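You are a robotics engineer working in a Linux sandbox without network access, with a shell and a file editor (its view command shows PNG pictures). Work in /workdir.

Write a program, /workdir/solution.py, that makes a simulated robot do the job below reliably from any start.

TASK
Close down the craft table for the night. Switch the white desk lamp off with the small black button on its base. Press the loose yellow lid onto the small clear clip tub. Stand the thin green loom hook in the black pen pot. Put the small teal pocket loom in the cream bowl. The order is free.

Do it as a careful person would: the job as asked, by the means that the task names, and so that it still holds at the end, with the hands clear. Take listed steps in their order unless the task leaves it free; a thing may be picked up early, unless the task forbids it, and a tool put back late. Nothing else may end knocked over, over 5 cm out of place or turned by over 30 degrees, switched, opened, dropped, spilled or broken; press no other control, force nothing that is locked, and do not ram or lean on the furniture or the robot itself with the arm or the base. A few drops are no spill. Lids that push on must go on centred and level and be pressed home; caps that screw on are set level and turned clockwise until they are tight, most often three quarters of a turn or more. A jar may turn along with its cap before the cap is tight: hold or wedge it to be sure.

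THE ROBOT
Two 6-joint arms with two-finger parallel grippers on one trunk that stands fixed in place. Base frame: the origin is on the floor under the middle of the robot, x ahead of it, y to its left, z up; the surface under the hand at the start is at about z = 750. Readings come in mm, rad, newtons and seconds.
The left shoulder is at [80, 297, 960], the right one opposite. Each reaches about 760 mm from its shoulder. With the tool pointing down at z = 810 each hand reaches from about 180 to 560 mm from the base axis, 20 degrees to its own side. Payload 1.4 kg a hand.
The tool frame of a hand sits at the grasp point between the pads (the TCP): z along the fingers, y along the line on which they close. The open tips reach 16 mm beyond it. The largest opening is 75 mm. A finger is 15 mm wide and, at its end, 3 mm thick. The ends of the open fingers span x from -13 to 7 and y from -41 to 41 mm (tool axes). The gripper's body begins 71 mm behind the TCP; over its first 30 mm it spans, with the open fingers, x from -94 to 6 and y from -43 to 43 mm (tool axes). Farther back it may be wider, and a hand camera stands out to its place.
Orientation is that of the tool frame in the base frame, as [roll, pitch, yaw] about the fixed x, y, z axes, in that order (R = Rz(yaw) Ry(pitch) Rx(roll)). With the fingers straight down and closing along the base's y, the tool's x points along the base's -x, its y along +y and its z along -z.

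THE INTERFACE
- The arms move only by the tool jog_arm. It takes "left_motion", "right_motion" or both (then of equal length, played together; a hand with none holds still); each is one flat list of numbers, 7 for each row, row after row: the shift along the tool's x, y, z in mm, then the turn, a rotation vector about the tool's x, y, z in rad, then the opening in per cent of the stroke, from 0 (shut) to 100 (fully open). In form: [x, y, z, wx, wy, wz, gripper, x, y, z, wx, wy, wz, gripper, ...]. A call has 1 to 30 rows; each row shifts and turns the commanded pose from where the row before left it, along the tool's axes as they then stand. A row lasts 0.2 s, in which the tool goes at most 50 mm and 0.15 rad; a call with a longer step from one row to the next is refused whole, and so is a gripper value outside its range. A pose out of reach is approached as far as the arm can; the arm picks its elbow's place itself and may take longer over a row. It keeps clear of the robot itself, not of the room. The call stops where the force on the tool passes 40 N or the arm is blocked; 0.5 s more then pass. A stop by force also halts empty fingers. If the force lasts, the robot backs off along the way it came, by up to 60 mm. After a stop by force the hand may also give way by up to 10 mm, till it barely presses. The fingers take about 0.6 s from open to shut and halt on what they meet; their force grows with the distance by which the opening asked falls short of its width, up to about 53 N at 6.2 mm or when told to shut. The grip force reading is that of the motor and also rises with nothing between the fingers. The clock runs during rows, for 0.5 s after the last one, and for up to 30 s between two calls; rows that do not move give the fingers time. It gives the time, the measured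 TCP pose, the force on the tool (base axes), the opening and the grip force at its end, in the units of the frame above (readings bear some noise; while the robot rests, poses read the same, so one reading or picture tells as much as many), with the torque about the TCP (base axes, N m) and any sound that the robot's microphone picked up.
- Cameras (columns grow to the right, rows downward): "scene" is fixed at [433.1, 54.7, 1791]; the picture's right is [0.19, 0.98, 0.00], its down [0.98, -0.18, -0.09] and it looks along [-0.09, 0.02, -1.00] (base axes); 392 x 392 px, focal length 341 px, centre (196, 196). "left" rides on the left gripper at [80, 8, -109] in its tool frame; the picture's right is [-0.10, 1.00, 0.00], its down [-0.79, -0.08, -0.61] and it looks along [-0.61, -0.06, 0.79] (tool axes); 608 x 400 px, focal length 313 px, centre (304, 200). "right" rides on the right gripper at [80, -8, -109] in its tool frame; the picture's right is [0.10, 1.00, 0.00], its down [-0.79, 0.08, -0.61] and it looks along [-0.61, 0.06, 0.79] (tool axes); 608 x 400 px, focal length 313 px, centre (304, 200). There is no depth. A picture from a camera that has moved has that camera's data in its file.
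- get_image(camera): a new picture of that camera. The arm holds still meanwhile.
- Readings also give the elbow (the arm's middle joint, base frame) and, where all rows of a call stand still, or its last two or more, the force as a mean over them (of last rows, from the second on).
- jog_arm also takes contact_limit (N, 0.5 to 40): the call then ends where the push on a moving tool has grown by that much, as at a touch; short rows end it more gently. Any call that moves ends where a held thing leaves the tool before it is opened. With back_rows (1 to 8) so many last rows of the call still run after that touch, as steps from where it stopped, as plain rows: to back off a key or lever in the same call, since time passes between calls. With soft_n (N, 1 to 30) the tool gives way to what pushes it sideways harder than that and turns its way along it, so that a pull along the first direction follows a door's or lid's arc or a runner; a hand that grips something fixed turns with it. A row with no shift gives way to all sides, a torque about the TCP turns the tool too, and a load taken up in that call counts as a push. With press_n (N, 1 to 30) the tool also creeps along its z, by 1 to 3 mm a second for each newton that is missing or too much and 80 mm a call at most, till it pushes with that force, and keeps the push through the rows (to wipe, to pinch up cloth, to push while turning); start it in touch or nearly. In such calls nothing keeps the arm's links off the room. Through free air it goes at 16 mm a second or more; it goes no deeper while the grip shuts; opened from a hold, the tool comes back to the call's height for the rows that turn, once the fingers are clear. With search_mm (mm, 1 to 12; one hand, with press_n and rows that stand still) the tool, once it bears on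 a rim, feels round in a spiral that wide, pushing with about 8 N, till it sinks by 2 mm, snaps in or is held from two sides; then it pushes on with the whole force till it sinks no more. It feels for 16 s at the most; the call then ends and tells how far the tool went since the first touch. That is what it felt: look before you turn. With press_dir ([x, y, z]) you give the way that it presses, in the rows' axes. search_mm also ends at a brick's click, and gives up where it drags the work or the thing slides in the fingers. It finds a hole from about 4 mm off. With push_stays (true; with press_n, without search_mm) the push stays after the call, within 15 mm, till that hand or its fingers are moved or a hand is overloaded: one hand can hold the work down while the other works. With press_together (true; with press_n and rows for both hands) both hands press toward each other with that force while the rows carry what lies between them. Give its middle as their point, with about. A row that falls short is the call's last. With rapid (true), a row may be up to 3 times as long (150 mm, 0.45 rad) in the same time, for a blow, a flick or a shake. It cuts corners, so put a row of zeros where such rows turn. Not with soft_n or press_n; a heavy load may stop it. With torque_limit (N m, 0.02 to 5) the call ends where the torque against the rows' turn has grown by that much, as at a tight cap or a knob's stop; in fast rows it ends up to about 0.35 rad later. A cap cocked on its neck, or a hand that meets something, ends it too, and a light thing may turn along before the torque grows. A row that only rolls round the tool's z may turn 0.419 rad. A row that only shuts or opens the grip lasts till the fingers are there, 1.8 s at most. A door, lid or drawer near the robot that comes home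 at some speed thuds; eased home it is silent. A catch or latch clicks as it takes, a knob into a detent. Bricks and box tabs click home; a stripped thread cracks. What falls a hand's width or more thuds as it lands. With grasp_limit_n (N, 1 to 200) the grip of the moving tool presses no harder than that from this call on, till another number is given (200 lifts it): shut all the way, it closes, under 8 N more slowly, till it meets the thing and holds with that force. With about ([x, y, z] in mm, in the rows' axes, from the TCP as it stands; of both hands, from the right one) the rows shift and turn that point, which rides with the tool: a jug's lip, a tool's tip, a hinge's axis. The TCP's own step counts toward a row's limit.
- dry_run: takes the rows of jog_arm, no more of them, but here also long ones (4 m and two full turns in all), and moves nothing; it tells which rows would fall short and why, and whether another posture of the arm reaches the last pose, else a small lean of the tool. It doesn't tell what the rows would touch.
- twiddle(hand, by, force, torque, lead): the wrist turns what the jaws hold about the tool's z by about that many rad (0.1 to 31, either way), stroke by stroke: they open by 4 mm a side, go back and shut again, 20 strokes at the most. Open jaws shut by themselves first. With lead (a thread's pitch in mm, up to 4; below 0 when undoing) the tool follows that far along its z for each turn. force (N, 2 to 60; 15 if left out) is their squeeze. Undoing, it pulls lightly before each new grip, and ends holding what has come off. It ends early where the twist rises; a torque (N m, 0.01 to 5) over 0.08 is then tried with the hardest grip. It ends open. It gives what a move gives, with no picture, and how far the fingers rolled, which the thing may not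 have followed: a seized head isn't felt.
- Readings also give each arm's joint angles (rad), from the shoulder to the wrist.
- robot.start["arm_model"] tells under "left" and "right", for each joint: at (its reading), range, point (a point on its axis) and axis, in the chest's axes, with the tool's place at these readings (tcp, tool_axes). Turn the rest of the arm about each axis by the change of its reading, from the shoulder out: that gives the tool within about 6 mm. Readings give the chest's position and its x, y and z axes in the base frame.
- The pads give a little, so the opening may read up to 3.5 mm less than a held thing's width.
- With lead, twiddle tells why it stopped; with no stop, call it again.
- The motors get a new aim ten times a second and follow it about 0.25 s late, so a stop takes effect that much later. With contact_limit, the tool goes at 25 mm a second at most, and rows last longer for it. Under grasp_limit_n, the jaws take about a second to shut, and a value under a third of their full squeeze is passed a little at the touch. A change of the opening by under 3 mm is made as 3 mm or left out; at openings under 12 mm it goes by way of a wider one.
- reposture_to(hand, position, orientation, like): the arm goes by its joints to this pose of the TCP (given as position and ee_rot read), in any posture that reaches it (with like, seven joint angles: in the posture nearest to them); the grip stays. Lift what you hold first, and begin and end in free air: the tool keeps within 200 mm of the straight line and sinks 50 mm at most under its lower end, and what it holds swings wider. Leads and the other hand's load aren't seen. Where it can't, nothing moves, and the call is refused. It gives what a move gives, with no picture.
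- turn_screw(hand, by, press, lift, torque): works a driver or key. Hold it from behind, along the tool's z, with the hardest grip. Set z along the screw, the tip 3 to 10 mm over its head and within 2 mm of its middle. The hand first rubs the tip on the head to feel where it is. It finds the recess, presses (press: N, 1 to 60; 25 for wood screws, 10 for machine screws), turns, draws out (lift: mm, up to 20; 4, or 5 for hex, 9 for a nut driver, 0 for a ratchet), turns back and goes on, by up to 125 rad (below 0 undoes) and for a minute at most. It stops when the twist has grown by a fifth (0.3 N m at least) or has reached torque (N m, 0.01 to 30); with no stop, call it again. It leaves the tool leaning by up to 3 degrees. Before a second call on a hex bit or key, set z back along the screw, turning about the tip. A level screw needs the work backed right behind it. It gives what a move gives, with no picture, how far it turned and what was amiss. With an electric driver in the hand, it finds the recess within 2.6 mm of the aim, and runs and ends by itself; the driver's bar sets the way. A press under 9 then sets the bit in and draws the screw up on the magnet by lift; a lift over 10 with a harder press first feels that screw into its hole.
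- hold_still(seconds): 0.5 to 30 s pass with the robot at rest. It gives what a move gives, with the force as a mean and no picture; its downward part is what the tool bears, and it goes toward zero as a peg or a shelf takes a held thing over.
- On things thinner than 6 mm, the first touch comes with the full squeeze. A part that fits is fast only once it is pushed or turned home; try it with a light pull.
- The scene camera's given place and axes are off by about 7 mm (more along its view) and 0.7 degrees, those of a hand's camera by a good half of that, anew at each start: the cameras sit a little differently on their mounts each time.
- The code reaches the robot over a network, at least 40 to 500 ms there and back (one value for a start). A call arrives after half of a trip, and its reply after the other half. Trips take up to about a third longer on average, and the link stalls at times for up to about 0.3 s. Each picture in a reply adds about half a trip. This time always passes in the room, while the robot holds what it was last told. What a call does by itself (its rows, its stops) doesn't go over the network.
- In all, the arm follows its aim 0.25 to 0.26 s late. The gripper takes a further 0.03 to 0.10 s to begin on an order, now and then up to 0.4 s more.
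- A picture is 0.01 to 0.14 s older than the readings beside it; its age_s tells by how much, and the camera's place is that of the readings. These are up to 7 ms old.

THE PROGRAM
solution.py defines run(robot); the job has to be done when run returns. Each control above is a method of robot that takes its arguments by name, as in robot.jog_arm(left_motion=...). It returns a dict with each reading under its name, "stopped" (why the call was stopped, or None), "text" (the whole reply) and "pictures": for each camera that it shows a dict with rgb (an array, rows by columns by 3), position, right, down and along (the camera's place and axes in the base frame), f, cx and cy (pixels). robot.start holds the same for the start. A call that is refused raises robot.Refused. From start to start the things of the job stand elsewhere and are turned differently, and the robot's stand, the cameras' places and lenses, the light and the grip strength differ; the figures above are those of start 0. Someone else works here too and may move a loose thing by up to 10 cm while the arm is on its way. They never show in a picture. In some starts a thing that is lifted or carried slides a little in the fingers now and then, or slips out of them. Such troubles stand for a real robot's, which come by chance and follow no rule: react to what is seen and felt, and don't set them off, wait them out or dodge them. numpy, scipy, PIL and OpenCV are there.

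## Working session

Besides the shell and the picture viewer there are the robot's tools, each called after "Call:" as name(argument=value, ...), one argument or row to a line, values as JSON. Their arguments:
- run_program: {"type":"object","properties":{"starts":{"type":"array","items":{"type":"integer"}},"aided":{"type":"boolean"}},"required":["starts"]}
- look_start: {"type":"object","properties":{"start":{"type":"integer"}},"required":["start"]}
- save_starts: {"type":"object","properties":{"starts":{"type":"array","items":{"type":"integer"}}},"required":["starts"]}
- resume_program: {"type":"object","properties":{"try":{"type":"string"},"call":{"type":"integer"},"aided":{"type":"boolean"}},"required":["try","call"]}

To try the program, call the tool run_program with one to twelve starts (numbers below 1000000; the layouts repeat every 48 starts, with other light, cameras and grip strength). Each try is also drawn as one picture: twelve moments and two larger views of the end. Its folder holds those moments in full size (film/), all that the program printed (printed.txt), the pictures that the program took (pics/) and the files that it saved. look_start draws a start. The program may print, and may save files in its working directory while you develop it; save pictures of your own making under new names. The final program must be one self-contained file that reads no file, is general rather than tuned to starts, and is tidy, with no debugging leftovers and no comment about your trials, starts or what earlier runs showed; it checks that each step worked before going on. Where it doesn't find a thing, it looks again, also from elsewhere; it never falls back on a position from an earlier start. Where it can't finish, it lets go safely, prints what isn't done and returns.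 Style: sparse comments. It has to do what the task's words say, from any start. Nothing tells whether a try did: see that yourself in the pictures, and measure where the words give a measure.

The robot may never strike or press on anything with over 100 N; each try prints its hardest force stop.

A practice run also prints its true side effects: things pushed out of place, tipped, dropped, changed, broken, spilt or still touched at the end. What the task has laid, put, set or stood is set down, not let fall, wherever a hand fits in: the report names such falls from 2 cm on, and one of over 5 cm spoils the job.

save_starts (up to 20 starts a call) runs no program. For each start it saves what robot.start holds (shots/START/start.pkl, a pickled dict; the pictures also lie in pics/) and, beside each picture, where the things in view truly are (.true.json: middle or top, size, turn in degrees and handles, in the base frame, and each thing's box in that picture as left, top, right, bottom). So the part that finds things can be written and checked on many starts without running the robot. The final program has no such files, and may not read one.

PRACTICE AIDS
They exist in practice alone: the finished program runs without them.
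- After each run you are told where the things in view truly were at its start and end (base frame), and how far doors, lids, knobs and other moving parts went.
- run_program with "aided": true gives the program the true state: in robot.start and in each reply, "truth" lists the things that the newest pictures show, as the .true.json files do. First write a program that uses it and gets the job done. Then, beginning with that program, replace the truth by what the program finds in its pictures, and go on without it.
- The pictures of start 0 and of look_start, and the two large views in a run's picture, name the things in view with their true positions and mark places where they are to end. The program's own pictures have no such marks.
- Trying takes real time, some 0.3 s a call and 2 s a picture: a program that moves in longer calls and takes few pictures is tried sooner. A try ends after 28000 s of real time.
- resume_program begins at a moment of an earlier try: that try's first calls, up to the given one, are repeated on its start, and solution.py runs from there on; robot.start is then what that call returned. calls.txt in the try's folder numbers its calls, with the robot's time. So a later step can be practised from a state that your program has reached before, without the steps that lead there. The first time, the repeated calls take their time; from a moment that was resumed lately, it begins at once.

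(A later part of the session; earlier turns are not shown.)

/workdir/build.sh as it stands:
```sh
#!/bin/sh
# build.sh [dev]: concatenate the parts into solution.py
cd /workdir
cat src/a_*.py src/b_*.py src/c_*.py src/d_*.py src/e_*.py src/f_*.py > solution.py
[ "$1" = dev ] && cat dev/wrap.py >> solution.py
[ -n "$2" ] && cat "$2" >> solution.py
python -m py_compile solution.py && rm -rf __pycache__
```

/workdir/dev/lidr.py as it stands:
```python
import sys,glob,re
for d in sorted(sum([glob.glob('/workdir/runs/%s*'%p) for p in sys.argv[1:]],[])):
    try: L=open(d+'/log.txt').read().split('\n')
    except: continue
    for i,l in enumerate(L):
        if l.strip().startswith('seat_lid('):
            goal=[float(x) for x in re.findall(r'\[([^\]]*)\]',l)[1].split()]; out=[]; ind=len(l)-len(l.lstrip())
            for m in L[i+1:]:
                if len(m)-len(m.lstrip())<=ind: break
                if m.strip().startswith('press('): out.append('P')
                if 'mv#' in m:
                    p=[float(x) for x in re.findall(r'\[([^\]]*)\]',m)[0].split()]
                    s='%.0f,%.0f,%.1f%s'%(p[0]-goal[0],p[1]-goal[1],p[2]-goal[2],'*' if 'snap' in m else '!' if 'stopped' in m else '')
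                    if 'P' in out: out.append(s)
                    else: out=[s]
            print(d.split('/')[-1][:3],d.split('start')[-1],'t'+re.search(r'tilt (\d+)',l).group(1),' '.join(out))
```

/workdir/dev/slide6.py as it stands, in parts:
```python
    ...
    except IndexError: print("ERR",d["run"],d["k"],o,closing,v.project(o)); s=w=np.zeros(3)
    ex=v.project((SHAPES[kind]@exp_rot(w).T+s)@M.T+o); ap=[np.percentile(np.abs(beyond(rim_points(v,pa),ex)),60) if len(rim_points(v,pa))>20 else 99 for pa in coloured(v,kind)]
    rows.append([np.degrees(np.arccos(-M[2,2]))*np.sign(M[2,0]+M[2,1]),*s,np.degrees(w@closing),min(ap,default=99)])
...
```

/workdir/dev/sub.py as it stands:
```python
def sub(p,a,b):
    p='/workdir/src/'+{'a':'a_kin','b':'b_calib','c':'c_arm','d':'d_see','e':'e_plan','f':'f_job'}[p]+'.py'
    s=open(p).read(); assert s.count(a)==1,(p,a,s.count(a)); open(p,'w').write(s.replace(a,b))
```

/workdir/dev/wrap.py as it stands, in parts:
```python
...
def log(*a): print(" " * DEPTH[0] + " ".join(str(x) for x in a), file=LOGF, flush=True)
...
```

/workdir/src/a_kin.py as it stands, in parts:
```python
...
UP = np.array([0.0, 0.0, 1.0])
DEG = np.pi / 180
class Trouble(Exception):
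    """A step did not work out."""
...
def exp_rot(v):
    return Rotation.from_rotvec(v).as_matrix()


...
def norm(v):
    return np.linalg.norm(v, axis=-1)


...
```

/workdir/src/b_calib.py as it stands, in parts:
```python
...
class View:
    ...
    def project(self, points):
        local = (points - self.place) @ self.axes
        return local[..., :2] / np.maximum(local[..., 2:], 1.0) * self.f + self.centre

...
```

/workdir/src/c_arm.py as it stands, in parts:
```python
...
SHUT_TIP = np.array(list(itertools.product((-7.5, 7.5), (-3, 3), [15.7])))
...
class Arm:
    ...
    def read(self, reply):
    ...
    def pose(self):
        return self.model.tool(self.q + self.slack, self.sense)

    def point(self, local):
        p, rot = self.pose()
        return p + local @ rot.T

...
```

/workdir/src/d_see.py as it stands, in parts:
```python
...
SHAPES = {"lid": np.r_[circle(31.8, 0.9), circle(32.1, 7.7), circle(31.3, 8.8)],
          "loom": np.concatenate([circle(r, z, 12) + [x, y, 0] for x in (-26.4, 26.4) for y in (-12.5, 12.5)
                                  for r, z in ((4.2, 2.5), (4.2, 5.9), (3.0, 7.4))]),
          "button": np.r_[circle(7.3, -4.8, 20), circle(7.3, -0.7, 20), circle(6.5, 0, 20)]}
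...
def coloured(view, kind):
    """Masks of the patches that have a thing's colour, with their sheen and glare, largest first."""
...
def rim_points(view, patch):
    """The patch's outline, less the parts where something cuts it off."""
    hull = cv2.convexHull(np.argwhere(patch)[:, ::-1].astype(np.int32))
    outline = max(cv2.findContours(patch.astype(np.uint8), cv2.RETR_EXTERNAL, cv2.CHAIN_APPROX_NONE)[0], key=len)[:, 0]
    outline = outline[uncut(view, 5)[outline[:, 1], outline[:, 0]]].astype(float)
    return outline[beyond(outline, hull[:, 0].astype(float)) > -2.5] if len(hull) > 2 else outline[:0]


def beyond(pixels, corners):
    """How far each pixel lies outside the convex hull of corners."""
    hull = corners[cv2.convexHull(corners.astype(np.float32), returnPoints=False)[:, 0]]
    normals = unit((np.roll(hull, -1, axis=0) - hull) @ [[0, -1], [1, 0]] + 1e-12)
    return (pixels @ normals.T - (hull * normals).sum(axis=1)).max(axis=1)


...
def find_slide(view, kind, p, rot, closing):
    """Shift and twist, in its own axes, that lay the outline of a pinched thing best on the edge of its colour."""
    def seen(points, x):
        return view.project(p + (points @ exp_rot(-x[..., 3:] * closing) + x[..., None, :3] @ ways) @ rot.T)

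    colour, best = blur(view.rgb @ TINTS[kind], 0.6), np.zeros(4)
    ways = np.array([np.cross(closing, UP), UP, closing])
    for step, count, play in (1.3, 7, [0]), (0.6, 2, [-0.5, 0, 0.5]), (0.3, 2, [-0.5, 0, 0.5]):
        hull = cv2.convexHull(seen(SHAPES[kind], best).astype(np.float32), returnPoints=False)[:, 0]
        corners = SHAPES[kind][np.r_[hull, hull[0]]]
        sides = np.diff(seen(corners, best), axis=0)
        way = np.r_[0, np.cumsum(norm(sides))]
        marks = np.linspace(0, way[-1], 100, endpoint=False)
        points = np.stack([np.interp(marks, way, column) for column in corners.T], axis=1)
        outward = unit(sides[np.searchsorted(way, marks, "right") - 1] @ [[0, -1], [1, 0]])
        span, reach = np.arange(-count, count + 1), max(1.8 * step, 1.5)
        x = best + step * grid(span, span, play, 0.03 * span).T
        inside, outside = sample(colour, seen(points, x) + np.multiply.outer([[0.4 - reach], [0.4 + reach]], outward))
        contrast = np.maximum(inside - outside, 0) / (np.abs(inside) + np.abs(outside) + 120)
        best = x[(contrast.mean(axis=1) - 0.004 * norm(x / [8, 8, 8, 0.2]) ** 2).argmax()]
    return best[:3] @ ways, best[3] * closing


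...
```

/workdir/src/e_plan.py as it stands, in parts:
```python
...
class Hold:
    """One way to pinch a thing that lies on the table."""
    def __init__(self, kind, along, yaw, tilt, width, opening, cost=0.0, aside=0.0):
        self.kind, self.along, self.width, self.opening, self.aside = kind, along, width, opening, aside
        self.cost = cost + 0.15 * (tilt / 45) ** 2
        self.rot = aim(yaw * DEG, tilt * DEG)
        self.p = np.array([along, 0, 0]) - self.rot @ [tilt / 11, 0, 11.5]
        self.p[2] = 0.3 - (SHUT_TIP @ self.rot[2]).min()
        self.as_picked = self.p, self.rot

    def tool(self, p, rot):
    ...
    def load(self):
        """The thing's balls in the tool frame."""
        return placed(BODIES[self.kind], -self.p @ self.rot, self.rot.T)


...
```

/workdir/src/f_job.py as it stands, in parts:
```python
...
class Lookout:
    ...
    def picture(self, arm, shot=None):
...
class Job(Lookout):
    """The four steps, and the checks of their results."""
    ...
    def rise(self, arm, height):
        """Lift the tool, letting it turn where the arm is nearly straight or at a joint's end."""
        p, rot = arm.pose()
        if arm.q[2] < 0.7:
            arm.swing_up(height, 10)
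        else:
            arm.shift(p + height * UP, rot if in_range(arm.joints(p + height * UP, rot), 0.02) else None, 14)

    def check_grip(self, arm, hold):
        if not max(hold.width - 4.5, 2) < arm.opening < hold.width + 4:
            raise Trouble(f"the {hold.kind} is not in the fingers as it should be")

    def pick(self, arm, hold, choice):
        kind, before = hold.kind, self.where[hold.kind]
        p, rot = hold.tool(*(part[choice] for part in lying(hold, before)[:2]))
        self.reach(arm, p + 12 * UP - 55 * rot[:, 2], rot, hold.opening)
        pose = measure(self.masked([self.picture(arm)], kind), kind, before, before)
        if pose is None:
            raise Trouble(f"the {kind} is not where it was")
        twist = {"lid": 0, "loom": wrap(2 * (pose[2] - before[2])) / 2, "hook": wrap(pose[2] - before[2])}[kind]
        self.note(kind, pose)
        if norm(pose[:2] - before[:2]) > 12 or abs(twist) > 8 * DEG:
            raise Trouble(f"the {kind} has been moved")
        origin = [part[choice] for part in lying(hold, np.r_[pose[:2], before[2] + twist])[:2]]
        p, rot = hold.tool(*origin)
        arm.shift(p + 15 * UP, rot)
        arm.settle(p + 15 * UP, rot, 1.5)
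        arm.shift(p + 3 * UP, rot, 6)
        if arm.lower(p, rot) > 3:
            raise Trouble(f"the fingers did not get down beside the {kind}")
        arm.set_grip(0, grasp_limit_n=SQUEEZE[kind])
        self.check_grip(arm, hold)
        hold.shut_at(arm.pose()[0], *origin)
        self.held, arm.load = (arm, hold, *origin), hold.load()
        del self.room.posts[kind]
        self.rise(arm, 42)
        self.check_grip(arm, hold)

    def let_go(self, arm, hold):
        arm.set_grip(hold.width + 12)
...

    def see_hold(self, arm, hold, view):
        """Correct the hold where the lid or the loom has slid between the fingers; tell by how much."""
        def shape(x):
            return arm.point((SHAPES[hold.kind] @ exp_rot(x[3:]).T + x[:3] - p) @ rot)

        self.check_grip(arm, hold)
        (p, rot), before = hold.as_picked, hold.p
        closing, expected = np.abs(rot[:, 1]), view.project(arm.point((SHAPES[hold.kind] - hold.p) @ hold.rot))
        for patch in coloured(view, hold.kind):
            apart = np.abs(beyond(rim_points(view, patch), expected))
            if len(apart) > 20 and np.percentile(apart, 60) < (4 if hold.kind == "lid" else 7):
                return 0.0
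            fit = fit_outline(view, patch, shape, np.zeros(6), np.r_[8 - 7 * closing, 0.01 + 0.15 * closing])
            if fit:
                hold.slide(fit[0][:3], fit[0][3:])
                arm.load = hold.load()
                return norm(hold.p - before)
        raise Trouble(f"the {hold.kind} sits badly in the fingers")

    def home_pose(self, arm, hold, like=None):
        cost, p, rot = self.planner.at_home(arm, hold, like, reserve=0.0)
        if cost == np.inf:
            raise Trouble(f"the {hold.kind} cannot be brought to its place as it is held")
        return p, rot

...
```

View /workdir/dev/m.png

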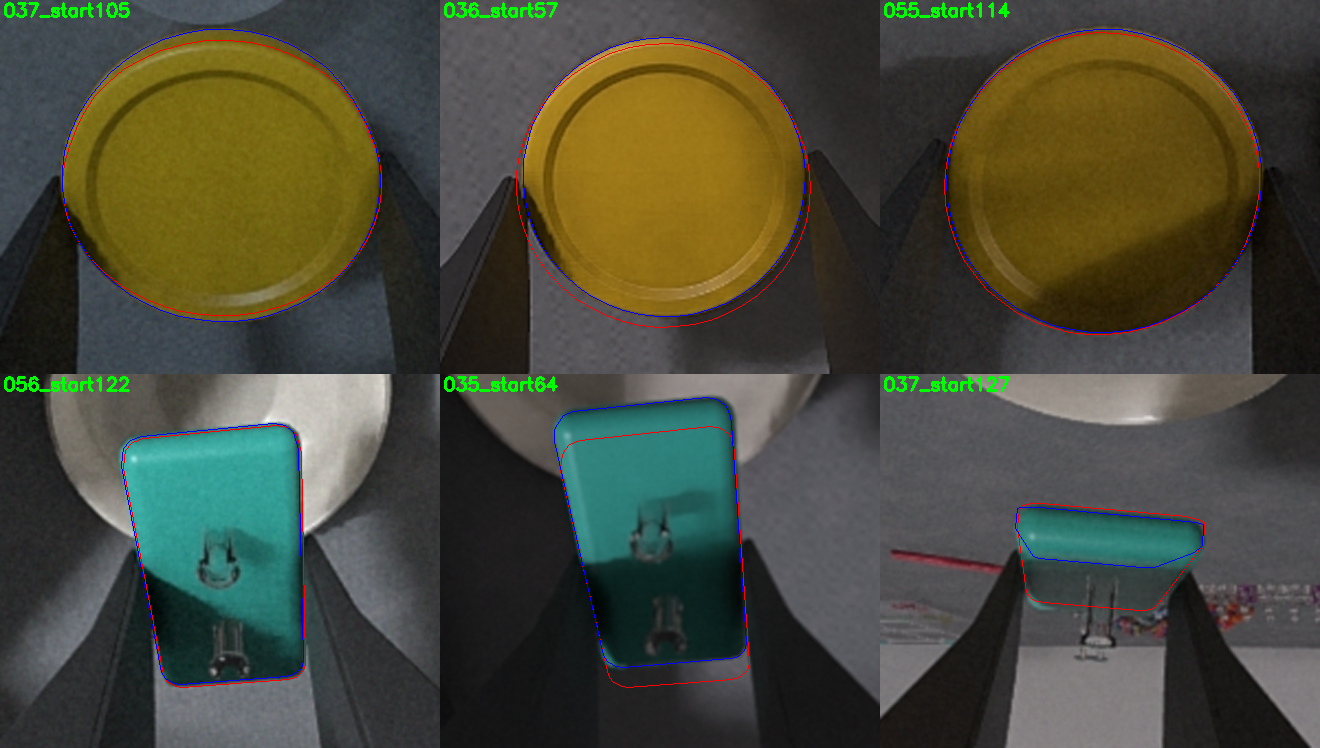

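```bash
cd /workdir; export OPENBLAS_NUM_THREADS=1; cat > /tmp/e.py <<'EOF'
exec(open('dev/sub.py').read())
sub('d', '''    ways = np.array([np.cross(closing, UP), UP, closing])
''', '''    ways, spread = np.array([np.cross(closing, UP), UP, closing]), [8, 8, 8, 0.2 if kind == "lid" else 0.04]
''')
sub('d', "norm(x / [8, 8, 8, 0.2]) ** 2", "norm(x / spread) ** 2")
EOF
python /tmp/e.py; ./build.sh; sed -i 's/,60) if len/,float(sys.argv[3])) if len/' dev/slide6.py; python dev/slide6.py loom "3,3,2" 60 2>&1 | grep -v "Warn\|ERR" | cut -c1-1500;  python dev/slide6.py loom "30,30,1.2" 40 2>&1 | tail -1 | cut -c1-1500
```

```text
0.07s
   -60 15 25 med [ 0.   0.  -0.9 -0.5  0.5] p10 [-0.5 -0.4 -3.1 -2.8  0.4] p90 [ 0.9  0.3 -0.   0.   0.8]
   15 24 7 med [ 1.2  0.1 -0.6  0.   nan] p10 [ 0.4 -0.1 -0.7 -0.5  nan] p90 [1.7 0.4 0.1 0.  nan]
   24 32 16 med [ 0.5 -0.1 -0.3 -0.5  0.6] p10 [-0.1 -0.4 -0.8 -1.   0.5] p90 [ 1.3  0.2  0.5 -0.5  0.8]
   32 39 3 med [ 0.6 -0.3 -0.3 -1.2  0.7] p10 [-5.  -0.4 -1.1 -1.6  0.5] p90 [ 2.3 -0.3  0.2 -0.7  0.8]
   39 60 8 med [ 1.  -0.2  0.3 -1.7  0.7] p10 [-0.3 -0.4 -0.6 -1.9  0.4] p90 [ 2.   0.   0.8 -1.2  1.9]
030_78 38 [10.  -0.3  0.1 -3.6 -2.8  0.6]; 031_115 27 [10.   0.1 -0.1 -3.4 -4.   0.5]; 035_103 31 [36.  -6.4 -0.3  0.3 -1.2  0.8]; 035_219 26 [10.  -0.7  0.3 -3.2 -3.3  0.8]; 035_64 31 [ 0.  -5.2 -0.3 -1.3  0.   1. ]; 036_52 76 [47.  -0.2 -0.3  0.  -1.2  2.6]; 037_102 27 [36.   2.7 -0.3 -1.3 -1.7  0.7]; 055_111 29 [10.   3.2  0.3 -2.9 -1.   1.2]; 056_175 32 [42.   3.4  0.   0.3 -1.7  0.6]
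```

```bash
cd /workdir; export OPENBLAS_NUM_THREADS=1; cat > /tmp/e.py <<'EOF'
exec(open('dev/sub.py').read())
s=open('src/f_job.py').read(); a=s.index('    def see_hold'); b=s.index('    def home_pose')
s=s[:a]+'''    def sight_hold(self, arm, hold, view):
        """Shift and twist by which the lid or the loom seems to be off the pose in which it was picked up."""
        p, rot = hold.as_picked
        origin, axes = arm.point(-p @ rot), arm.pose()[1] @ rot.T
        shift, twist = find_slide(view, hold.kind, origin, axes, rot[:, 1])
        outline = view.project(origin + (SHAPES[hold.kind] @ exp_rot(twist).T + shift) @ axes.T)
        rims = (rim_points(view, patch) for patch in coloured(view, hold.kind))
        if not any(len(rim) > 20 and np.percentile(np.abs(beyond(rim, outline)), 60) < 4 for rim in rims):
            raise Trouble(f"the {hold.kind} sits badly in the fingers")
        return np.array([shift, twist])

    def see_hold(self, arm, hold, view):
        """Correct the hold where the lid or the loom has slid between the fingers; tell by how much."""
        self.check_grip(arm, hold)
        before, slide = hold.p, self.sight_hold(arm, hold, view) - hold.first_sight
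        hold.slide(*slide * (norm(slide) > [2.4, 3.5 * DEG]).any())
        arm.load = hold.load()
        return norm(hold.p - before)

'''+s[b:]
open('src/f_job.py','w').write(s)
sub('f', '''        del self.room.posts[kind]
        self.rise(arm, 42)
''', '''        del self.room.posts[kind]
        if kind != "hook":
            hold.first_sight = self.sight_hold(arm, hold, self.picture(arm))
        self.rise(arm, 42)
''')
sub('e', '''        self.p[2] = 0.3 - (SHUT_TIP @ self.rot[2]).min()
        self.as_picked = self.p, self.rot
''', '''        self.p[2] = 0.3 - (SHUT_TIP @ self.rot[2]).min()
        self.as_picked, self.first_sight = (self.p, self.rot), None
''')
EOF
python /tmp/e.py; cat >> dev/wrap.py <<'EOF'
_sight = Job.sight_hold
def sight_hold(self, arm, hold, view):
    r = _sight(self, arm, hold, view); log("SIGHT", hold.kind, "t%.0f" % np.degrees(np.arccos(-hold.as_picked[1][2, 2])), "%.1f,%.1f,%.1f r%.1f" % (*r[0], np.degrees(r[1] @ hold.as_picked[1][:, 1]))); return r
Job.sight_hold = sight_hold
EOF
cat > dev/x_ll.py <<'EOF'

Job.stand_hook = lambda self: None
Job.hook_is_in_pot = lambda self: True
EOF
cat > dev/sight.sh <<'EOF'
for d in /workdir/runs/$1*; do echo -n "${d##*start} "; grep -h "SIGHT\|TROUBLE\|snap'\]\| pick(" $d/log.txt | sed -e 's/.*SIGHT lid/L/; s/.*SIGHT loom/M/; s/.*snap.*/SNAP/; s/.* pick(.*Hold(\([a-z]*\).*/pick/; s/^ *//' | uniq | tr '\n' '|'; echo; done
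EOF
./build.sh dev dev/x_ll.py
```

```text
(no output)
```

Call:
run_program(
  starts=[47,81,129,115,57,105],
)

```text
start 47: the program ran to its end; ended at 321 s after 186 calls; force stops 0; side effects: none; picture: runs/066_start47/film.png
truly, at the start (base frame, mm): clip tub middle [663.0, 188.0, 765.0], turned -132.0 degrees; spare loom hook middle [566.0, 195.0, 753.0], turned 67.0 degrees; pen pot top [442.0, 28.0, 754.0], turned 61.0 degrees; pocket loom middle [500.0, -104.0, 761.0], turned 12.0 degrees; sorting bowl top [262.0, -168.0, 757.0], turned -29.0 degrees; pencil middle [425.0, 55.0, 839.0], turned -58.0 degrees; pen middle [414.0, 28.0, 825.0], turned -3.0 degrees; pen middle [456.0, 52.0, 825.0], turned -117.0 degrees; marker pen middle [432.0, 14.0, 821.0], turned 168.0 degrees; pencil middle [459.0, 1.0, 839.0], turned 123.0 degrees; pen middle [471.0, 29.0, 825.0], turned -179.0 degrees; loom hook middle [245.0, -445.0, 753.0], turned 3.0 degrees; blue band on the pegs middle [357.0, -485.0, 767.0]; unfinished fishtail bracelet middle [328.0, -498.0, 754.0]; pen pot middle [442.0, 28.0, 799.0], turned 61.0 degrees; pink band woven into the fishtail middle [357.0, -486.0, 761.0]
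truly, at the end (base frame, mm): clip tub middle [668.0, 187.0, 765.0], turned -132.0 degrees; spare loom hook middle [566.0, 195.0, 753.0], turned 67.0 degrees; pen pot top [442.0, 28.0, 754.0], turned 61.0 degrees; pocket loom middle [263.0, -168.0, 776.0], turned 60.0 degrees; sorting bowl top [262.0, -168.0, 757.0], turned -29.0 degrees; loom hook middle [245.0, -445.0, 753.0], turned 3.0 degrees; blue band on the pegs middle [357.0, -485.0, 767.0]; pink band woven into the fishtail middle [357.0, -486.0, 761.0]; unfinished fishtail bracelet middle [328.0, -498.0, 754.0]; sorting bowl middle [262.0, -168.0, 769.0], turned -29.0 degrees; peg loom middle [444.0, -419.0, 761.0], turned 36.0 degrees; loose pink loom band middle [163.0, -554.0, 751.0]; loose pink loom band middle [151.0, -570.0, 751.0]; blue and white loom bracelet middle [454.0, -527.0, 757.0]; flame loom bracelet middle [491.0, -468.0, 756.0]; pastel loom bracelet middle [432.0, -573.0, 760.0]
truly, parts that move: desk lamp switch slides from 0 (shut) to 2 (open) mm: -0 at the start, -0 to 0.1 on the way, -0 at the end; band drawer slides from 0 (shut) to 280 (open) mm: 0 at the start, 0 to 0 on the way, 0 at the end
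Setback: the loom is not in the fingers as it should be.
All done.

start 81: the program ran to its end; ended at 374 s after 195 calls; force stops 0; side effects: none; picture: runs/066_start81/film.png
truly, at the start (base frame, mm): desk lamp switch middle [745.0, -273.0, 772.0], slid to -0.0 (shut 0.0, open 2.0); clip tub middle [657.0, 22.0, 765.0], turned 53.0 degrees; spare loom hook middle [457.0, 171.0, 753.0], turned -99.0 degrees; pen pot top [344.0, 37.0, 754.0], turned 98.0 degrees; pocket loom middle [575.0, -122.0, 761.0], turned -141.0 degrees; sorting bowl top [425.0, -121.0, 757.0], turned -134.0 degrees; pencil middle [314.0, 49.0, 839.0], turned -21.0 degrees; pen middle [341.0, 65.0, 825.0], turned -80.0 degrees; pen middle [321.0, 20.0, 825.0], turned 34.0 degrees; pencil middle [373.0, 25.0, 839.0], turned 160.0 degrees; pen middle [366.0, 55.0, 825.0], turned -142.0 degrees; marker pen middle [344.0, 20.0, 821.0], turned -155.0 degrees; pen pot middle [344.0, 37.0, 799.0], turned 98.0 degrees; loom hook middle [245.0, -516.0, 753.0], turned 3.0 degrees; blue band on the pegs middle [357.0, -556.0, 767.0]; pink band woven into the fishtail middle [357.0, -556.0, 761.0]
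truly, at the end (base frame, mm): desk lamp switch middle [745.0, -273.0, 772.0], slid to -0.0 (shut 0.0, open 2.0); clip tub middle [657.0, 20.0, 765.0], turned 53.0 degrees; spare loom hook middle [457.0, 171.0, 753.0], turned -99.0 degrees; pen pot top [344.0, 37.0, 754.0], turned 98.0 degrees; pocket loom middle [426.0, -121.0, 776.0], turned -135.0 degrees; sorting bowl top [425.0, -121.0, 757.0], turned -134.0 degrees; loom hook middle [245.0, -516.0, 753.0], turned 3.0 degrees; blue band on the pegs middle [357.0, -556.0, 767.0]; pink band woven into the fishtail middle [357.0, -556.0, 761.0]; unfinished fishtail bracelet middle [328.0, -569.0, 754.0]; peg loom middle [444.0, -490.0, 761.0], turned 36.0 degrees; pen middle [341.0, 65.0, 825.0], turned -80.0 degrees; pencil middle [314.0, 49.0, 839.0], turned -21.0 degrees; pen middle [366.0, 55.0, 825.0], turned -142.0 degrees; loose pink loom band middle [163.0, -625.0, 751.0]; loose pink loom band middle [149.0, -625.0, 752.0]
truly, parts that move: desk lamp switch slides from 0 (shut) to 2 (open) mm: -0 at the start, -0 to 1.1 on the way, -0 at the end; band drawer slides from 0 (shut) to 280 (open) mm: 0 at the start, 0 to 0 on the way, 0 at the end
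Setback: the lid sits badly in the fingers.
All done.

start 129: the program ran to its end; ended at 391 s after 198 calls; force stops 0; side effects: none; picture: runs/066_start129/film.png
truly, at the start (base frame, mm): clip tub middle [657.0, 22.0, 765.0], turned 53.0 degrees; spare loom hook middle [457.0, 171.0, 753.0], turned -99.0 degrees; pen pot top [344.0, 37.0, 754.0], turned 98.0 degrees; pocket loom middle [575.0, -122.0, 761.0], turned -141.0 degrees; sorting bowl top [425.0, -121.0, 757.0], turned -134.0 degrees; pencil middle [314.0, 49.0, 839.0], turned -21.0 degrees; pen middle [321.0, 20.0, 825.0], turned 34.0 degrees; pen middle [341.0, 65.0, 825.0], turned -80.0 degrees; pencil middle [373.0, 25.0, 839.0], turned 160.0 degrees; pen middle [366.0, 55.0, 825.0], turned -142.0 degrees; marker pen middle [344.0, 20.0, 821.0], turned -155.0 degrees; pen pot middle [344.0, 37.0, 799.0], turned 98.0 degrees; loom hook middle [245.0, -516.0, 753.0], turned 3.0 degrees; blue band on the pegs middle [357.0, -556.0, 767.0]; unfinished fishtail bracelet middle [328.0, -569.0, 754.0]; pink band woven into the fishtail middle [357.0, -556.0, 761.0]
truly, at the end (base frame, mm): clip tub middle [658.0, 21.0, 765.0], turned 54.0 degrees; spare loom hook middle [457.0, 171.0, 753.0], turned -99.0 degrees; pen pot top [344.0, 37.0, 754.0], turned 98.0 degrees; pocket loom middle [422.0, -119.0, 775.0], turned -130.0 degrees; sorting bowl top [421.0, -119.0, 757.0], turned -131.0 degrees; loom hook middle [245.0, -516.0, 753.0], turned 3.0 degrees; blue band on the pegs middle [357.0, -556.0, 767.0]; pink band woven into the fishtail middle [357.0, -556.0, 761.0]; unfinished fishtail bracelet middle [328.0, -569.0, 754.0]; peg loom middle [444.0, -490.0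, 761.0], turned 36.0 degrees; pen middle [341.0, 65.0, 825.0], turned -80.0 degrees; pencil middle [314.0, 49.0, 839.0], turned -21.0 degrees; loose pink loom band middle [163.0, -625.0, 751.0]; loose pink loom band middle [149.0, -625.0, 752.0]; sorting bowl middle [421.0, -119.0, 769.0], turned -131.0 degrees; flame loom bracelet middle [491.0, -538.0, 756.0]
truly, parts that move: desk lamp switch slides from 0 (shut) to 2 (open) mm: -0 at the start, -0 to 1 on the way, -0 at the end; band drawer slides from 0 (shut) to 280 (open) mm: 0 at the start, 0 to 0 on the way, 0 at the end
Setback: the lid sits badly in the fingers.
All done.

start 115: the program ran to its end; ended at 236 s after 132 calls; force stops 0; side effects: none; picture: runs/066_start115/film.png
truly, at the start (base frame, mm): desk lamp switch middle [770.0, -17.0, 772.0], slid to -0.0 (shut 0.0, open 2.0); clip tub middle [471.0, 21.0, 765.0], turned -135.0 degrees; spare loom hook middle [315.0, 170.0, 753.0], turned -1.0 degrees; pocket loom middle [375.0, -166.0, 761.0], turned 83.0 degrees; sorting bowl top [362.0, -341.0, 757.0], turned 94.0 degrees; pencil middle [269.0, -86.0, 839.0], turned 156.0 degrees; marker pen middle [239.0, -89.0, 821.0], turned -160.0 degrees; pen middle [263.0, -55.0, 825.0], turned -147.0 degrees; pen middle [239.0, -44.0, 825.0], turned -85.0 degrees; pencil middle [211.0, -58.0, 839.0], turned -26.0 degrees; sorting bowl middle [362.0, -341.0, 769.0], turned 94.0 degrees; pen pot middle [240.0, -72.0, 799.0], turned 93.0 degrees; lid middle [590.0, 50.0, 755.0], turned -90.0 degrees
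truly, at the end (base frame, mm): desk lamp switch middle [770.0, -17.0, 772.0], slid to -0.0 (shut 0.0, open 2.0); clip tub middle [471.0, 20.0, 765.0], turned -135.0 degrees; spare loom hook middle [315.0, 170.0, 753.0], turned -1.0 degrees; pocket loom middle [363.0, -341.0, 776.0], turned -15.0 degrees; sorting bowl top [362.0, -341.0, 757.0], turned 94.0 degrees; sorting bowl middle [362.0, -341.0, 769.0], turned 94.0 degrees; pencil middle [269.0, -86.0, 839.0], turned 156.0 degrees; marker pen middle [239.0, -89.0, 821.0], turned -160.0 degrees; pencil middle [211.0, -58.0, 839.0], turned -26.0 degrees; pen middle [263.0, -55.0, 825.0], turned -147.0 degrees; pen pot middle [240.0, -72.0, 799.0], turned 93.0 degrees; pen middle [239.0, -44.0, 825.0], turned -85.0 degrees; loom hook middle [588.0, -542.0, 753.0], turned 48.0 degrees
truly, parts that move: desk lamp switch slides from 0 (shut) to 2 (open) mm: -0 at the start, -0 to 0.9 on the way, -0 at the end; band drawer slides from 0 (shut) to 280 (open) mm: 0 at the start, 0 to 0 on the way, 0 at the end
All done.

start 57: the program ran to its end; ended at 254 s after 129 calls; force stops 0; side effects: none; picture: runs/066_start57/film.png
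truly, at the start (base frame, mm): desk lamp switch middle [670.0, 133.0, 772.0], slid to -0.0 (shut 0.0, open 2.0); clip tub middle [294.0, 331.0, 765.0], turned 9.0 degrees; spare loom hook middle [242.0, 212.0, 753.0], turned -162.0 degrees; pen pot top [239.0, 80.0, 754.0], turned 20.0 degrees; pocket loom middle [339.0, 63.0, 761.0], turned 82.0 degrees; sorting bowl top [342.0, -204.0, 757.0], turned 134.0 degrees; C-clip middle [303.0, 320.0, 755.0], turned -162.0 degrees; pencil middle [245.0, 111.0, 839.0], turned -99.0 degrees; C-clip middle [289.0, 318.0, 755.0], turned 104.0 degrees; C-clip middle [307.0, 333.0, 755.0], turned -42.0 degrees; C-clip middle [281.0, 329.0, 755.0], turned -110.0 degrees; C-clip middle [299.0, 343.0, 755.0], turned -177.0 degrees; C-clip middle [286.0, 342.0, 755.0], turned 75.0 degrees; pen middle [266.0, 88.0, 825.0], turned -158.0 degrees; loom hook middle [488.0, -392.0, 753.0], turned 48.0 degrees; pen middle [218.0, 99.0, 825.0], turned -44.0 degrees
truly, at the end (base frame, mm): spare loom hook middle [242.0, 212.0, 753.0], turned -162.0 degrees; pen pot top [239.0, 80.0, 754.0], turned 20.0 degrees; pocket loom middle [341.0, -204.0, 776.0], turned 15.0 degrees; sorting bowl top [342.0, -204.0, 757.0], turned 134.0 degrees; lid middle [293.0, 330.0, 778.0], turned -42.0 degrees; pencil middle [245.0, 111.0, 839.0], turned -99.0 degrees; sorting bowl middle [342.0, -204.0, 769.0], turned 134.0 degrees; pen middle [218.0, 99.0, 825.0], turned -44.0 degrees; pen middle [266.0, 88.0, 825.0], turned -158.0 degrees; marker pen middle [223.0, 76.0, 821.0], turned 126.0 degrees; kitchen scale middle [250.0, -600.0, 759.0], turned -90.0 degrees; loom hook middle [488.0, -392.0, 753.0], turned 48.0 degrees; pen middle [262.0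, 62.0, 825.0], turned 140.0 degrees; pen pot middle [239.0, 80.0, 799.0], turned 20.0 degrees; pencil middle [234.0, 48.0, 839.0], turned 82.0 degrees; unfinished fishtail bracelet middle [584.0, -371.0, 754.0]
truly, parts that move: desk lamp switch slides from 0 (shut) to 2 (open) mm: -0 at the start, -0 to 0.9 on the way, -0 at the end; kitchen scale tare button slides from 0 (shut) to 2 (open) mm: -0 at the start, -0 to -0 on the way, -0 at the end
All done.

start 105: the program ran to its end; ended at 238 s after 132 calls; force stops 0; side effects: none; picture: runs/066_start105/film.png
truly, at the start (base frame, mm): desk lamp switch middle [670.0, 133.0, 772.0], slid to -0.0 (shut 0.0, open 2.0); clip tub middle [294.0, 331.0, 765.0], turned 9.0 degrees; spare loom hook middle [242.0, 212.0, 753.0], turned -162.0 degrees; pen pot top [239.0, 80.0, 754.0], turned 20.0 degrees; pocket loom middle [339.0, 63.0, 761.0], turned 82.0 degrees; sorting bowl top [342.0, -204.0, 757.0], turned 134.0 degrees; pencil middle [245.0, 111.0, 839.0], turned -99.0 degrees; pen middle [266.0, 88.0, 825.0], turned -158.0 degrees; C-clip middle [303.0, 320.0, 755.0], turned -162.0 degrees; C-clip middle [289.0, 318.0, 755.0], turned 104.0 degrees; pen middle [218.0, 99.0, 825.0], turned -44.0 degrees; C-clip middle [307.0, 333.0, 755.0], turned -42.0 degrees; C-clip middle [299.0, 343.0, 755.0], turned -177.0 degrees; pen middle [262.0, 62.0, 825.0], turned 140.0 degrees; marker pen middle [223.0, 76.0, 821.0], turned 126.0 degrees; loom hook middle [488.0, -392.0, 753.0], turned 48.0 degrees
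truly, at the end (base frame, mm): spare loom hook middle [242.0, 212.0, 753.0], turned -162.0 degrees; pen pot top [239.0, 80.0, 754.0], turned 20.0 degrees; pocket loom middle [342.0, -204.0, 776.0], turned 1.0 degrees; sorting bowl top [342.0, -204.0, 757.0], turned 134.0 degrees; lid middle [288.0, 331.0, 778.0], turned -42.0 degrees; sorting bowl middle [342.0, -204.0, 769.0], turned 134.0 degrees; pencil middle [245.0, 111.0, 839.0], turned -99.0 degrees; pen middle [218.0, 99.0, 825.0], turned -44.0 degrees; pen middle [266.0, 88.0, 825.0], turned -158.0 degrees; kitchen scale middle [250.0, -600.0, 759.0], turned -90.0 degrees; loom hook middle [488.0, -392.0, 753.0], turned 48.0 degrees; marker pen middle [223.0, 76.0, 821.0], turned 126.0 degrees; pen middle [262.0, 62.0, 825.0], turned 140.0 degrees; pen pot middle [239.0, 80.0, 799.0], turned 20.0 degrees; loose pink loom band middle [481.0, -547.0, 751.0]; unfinished fishtail bracelet middle [584.0, -371.0, 754.0]
truly, parts that move: desk lamp switch slides from 0 (shut) to 2 (open) mm: -0 at the start, -0 to 1.4 on the way, -0 at the end
All done.
```

```bash
cd /workdir; sh dev/sight.sh 066; python dev/lidr.py 066
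```

```text
105 pick|L t0 -1.6,-0.1,-0.4 r-0.7|SNAP|pick|M t20 1.6,0.3,-1.0 r-0.5|M t20 1.3,0.0,-1.0 r-0.5|
115 pick|L t36 0.3,-0.3,0.0 r-0.5|L t36 -1.3,0.0,0.3 r0.0|SNAP|pick|M t10 1.0,0.1,-0.3 r-0.5|M t10 1.6,0.0,-1.0 r-0.5|
129 pick|L t42 -2.0,-0.1,0.0 r-0.5|pick|TROUBLE the lid sits badly in the fingers|pick|L t42 1.5,0.0,0.7 r0.0|L t42 1.4,0.0,0.6 r0.0|L t42 0.6,0.0,1.0 r0.0|SNAP|pick|M t28 0.0,0.0,-0.3 r-0.5|M t28 -0.4,0.0,-0.3 r-0.5|
47 pick|L t47 0.3,0.0,0.0 r0.0|pick|L t42 0.3,0.0,0.0 r-0.5|L t42 -0.1,0.1,-0.6 r-0.5|L t42 -1.9,0.1,0.0 r0.0|SNAP|pick|TROUBLE the loom is not in the fingers as it should be|pick|M t20 1.6,0.1,-1.0 r-0.5|M t20 0.9,0.0,-0.3 r0.0|
57 TROUBLE-RETAKE|pick|L t0 0.0,-0.3,-1.0 r-2.2|L t0 -0.3,-0.1,-0.7 r-2.2|SNAP|pick|M t10 -0.3,0.1,2.0 r0.5|M t10 0.3,0.1,1.0 r0.0|
81 pick|L t42 -0.8,0.0,0.7 r-0.5|pick|TROUBLE the lid sits badly in the fingers|pick|L t42 0.9,0.0,1.3 r-0.5|L t42 0.6,-0.1,1.0 r0.0|L t42 0.6,0.0,1.3 r-0.5|SNAP|pick|M t28 0.2,0.1,0.4 r-0.5|M t28 0.5,0.3,0.4 r-1.0|
066 105 t0 -0,1,4.7 P 0,1,4.0 1,1,2.1 1,1,0.2 -1,2,2.9 P 1,1,0.5 2,1,-0.8 1,1,-1.5* -4,2,1.7
066 115 t36 3,-1,1.8 P 2,-0,0.3 1,1,-0.7 1,1,-0.3 3,-1,2.0 P 0,0,-0.3 -0,1,-1.5* 1,-0,0.8
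066 129 t42 2,-1,0.6 P 2,1,-1.4 1,1,-3.7 -0,1,-4.8* 0,-1,-1.0
066 47 t42 4,-1,1.9 P 3,0,1.2 2,1,-0.1 1,-2,-1.1* 4,-3,1.7
066 57 t0 -2,-1,2.4 P -1,-1,1.8 -1,-1,1.4 -1,-1,0.6 -1,-0,2.3 P -1,-1,0.9 -1,-1,-0.5* -1,-1,1.5
066 81 t42 0,-2,2.7 P -3,-0,-1.4 -3,2,-3.5 -3,2,-3.4 -1,1,0.9 P -4,2,-4.0* -0,1,-1.2
```

```bash
cd /workdir && ls && ls dev | head -100 && wc -l src/*.py dev/clean_060.py && md5sum dev/clean_060.py solution.py
```

```text
build.sh
dev
pics
runs
shots
solution.py
src
start0
ba.py
base.py
cen.py
clean_060.py
clk.py
cmpcol.py
ed.py
ends.py
fit.py
fr.py
g1.py
g2.py
g3.py
g4.py
hs.py
kin.py
l1.py
l2.py
l3.py
ld.py
lidp.py
lidq.py
lidr.py
m.png
m1.png
mont.py
p1.py
p2.py
p3.py
pk.py
pl.py
q1.py
q2.py
q3.py
rt.py
sh.py
sh2.py
sh3.py
sh4.py
show.py
sight.sh
slide.py
slide2.py
slide3.py
slide4.py
slide5.py
slide6.py
slide7.py
stuck.py
sub.py
sum.sh
sv.py
t1.py
t2.py
t3.py
tab.py
tb.py
tex.py
tips.py
unstick.py
v1.py
v2.py
v3.py
v4.py
v5.py
v6.py
v7.py
wrap.py
x1.py
x1b.py
x2b.py
x3.py
x3b.py
x4.py
x_b.py
x_body.py
x_c.py
x_d.py
x_lamp.py
x_ll.py
x_oor.py
x_p.py
x_pre.py
x_r.py
x_s.py
   155 src/a_kin.py
   324 src/b_calib.py
   309 src/c_arm.py
   327 src/d_see.py
   189 src/e_plan.py
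   542 src/f_job.py
  1820 dev/clean_060.py
  3666 total
bc9345b134701478a7a48ddcbb61d0d1  dev/clean_060.py
15235915686db9c2f0ae56f09e99a47c  solution.py
```

```bash
cd /workdir && cat build.sh && cat dev/x_ll.py && sh dev/sight.sh 066
```

```text
#!/bin/sh
# build.sh [dev]: concatenate the parts into solution.py
cd /workdir
cat src/a_*.py src/b_*.py src/c_*.py src/d_*.py src/e_*.py src/f_*.py > solution.py
[ "$1" = dev ] && cat dev/wrap.py >> solution.py
[ -n "$2" ] && cat "$2" >> solution.py
python -m py_compile solution.py && rm -rf __pycache__

Job.stand_hook = lambda self: None
Job.hook_is_in_pot = lambda self: True
105 pick|L t0 -1.6,-0.1,-0.4 r-0.7|SNAP|pick|M t20 1.6,0.3,-1.0 r-0.5|M t20 1.3,0.0,-1.0 r-0.5|
115 pick|L t36 0.3,-0.3,0.0 r-0.5|L t36 -1.3,0.0,0.3 r0.0|SNAP|pick|M t10 1.0,0.1,-0.3 r-0.5|M t10 1.6,0.0,-1.0 r-0.5|
129 pick|L t42 -2.0,-0.1,0.0 r-0.5|pick|TROUBLE the lid sits badly in the fingers|pick|L t42 1.5,0.0,0.7 r0.0|L t42 1.4,0.0,0.6 r0.0|L t42 0.6,0.0,1.0 r0.0|SNAP|pick|M t28 0.0,0.0,-0.3 r-0.5|M t28 -0.4,0.0,-0.3 r-0.5|
47 pick|L t47 0.3,0.0,0.0 r0.0|pick|L t42 0.3,0.0,0.0 r-0.5|L t42 -0.1,0.1,-0.6 r-0.5|L t42 -1.9,0.1,0.0 r0.0|SNAP|pick|TROUBLE the loom is not in the fingers as it should be|pick|M t20 1.6,0.1,-1.0 r-0.5|M t20 0.9,0.0,-0.3 r0.0|
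57 TROUBLE-RETAKE|pick|L t0 0.0,-0.3,-1.0 r-2.2|L t0 -0.3,-0.1,-0.7 r-2.2|SNAP|pick|M t10 -0.3,0.1,2.0 r0.5|M t10 0.3,0.1,1.0 r0.0|
81 pick|L t42 -0.8,0.0,0.7 r-0.5|pick|TROUBLE the lid sits badly in the fingers|pick|L t42 0.9,0.0,1.3 r-0.5|L t42 0.6,-0.1,1.0 r0.0|L t42 0.6,0.0,1.3 r-0.5|SNAP|pick|M t28 0.2,0.1,0.4 r-0.5|M t28 0.5,0.3,0.4 r-1.0|
```

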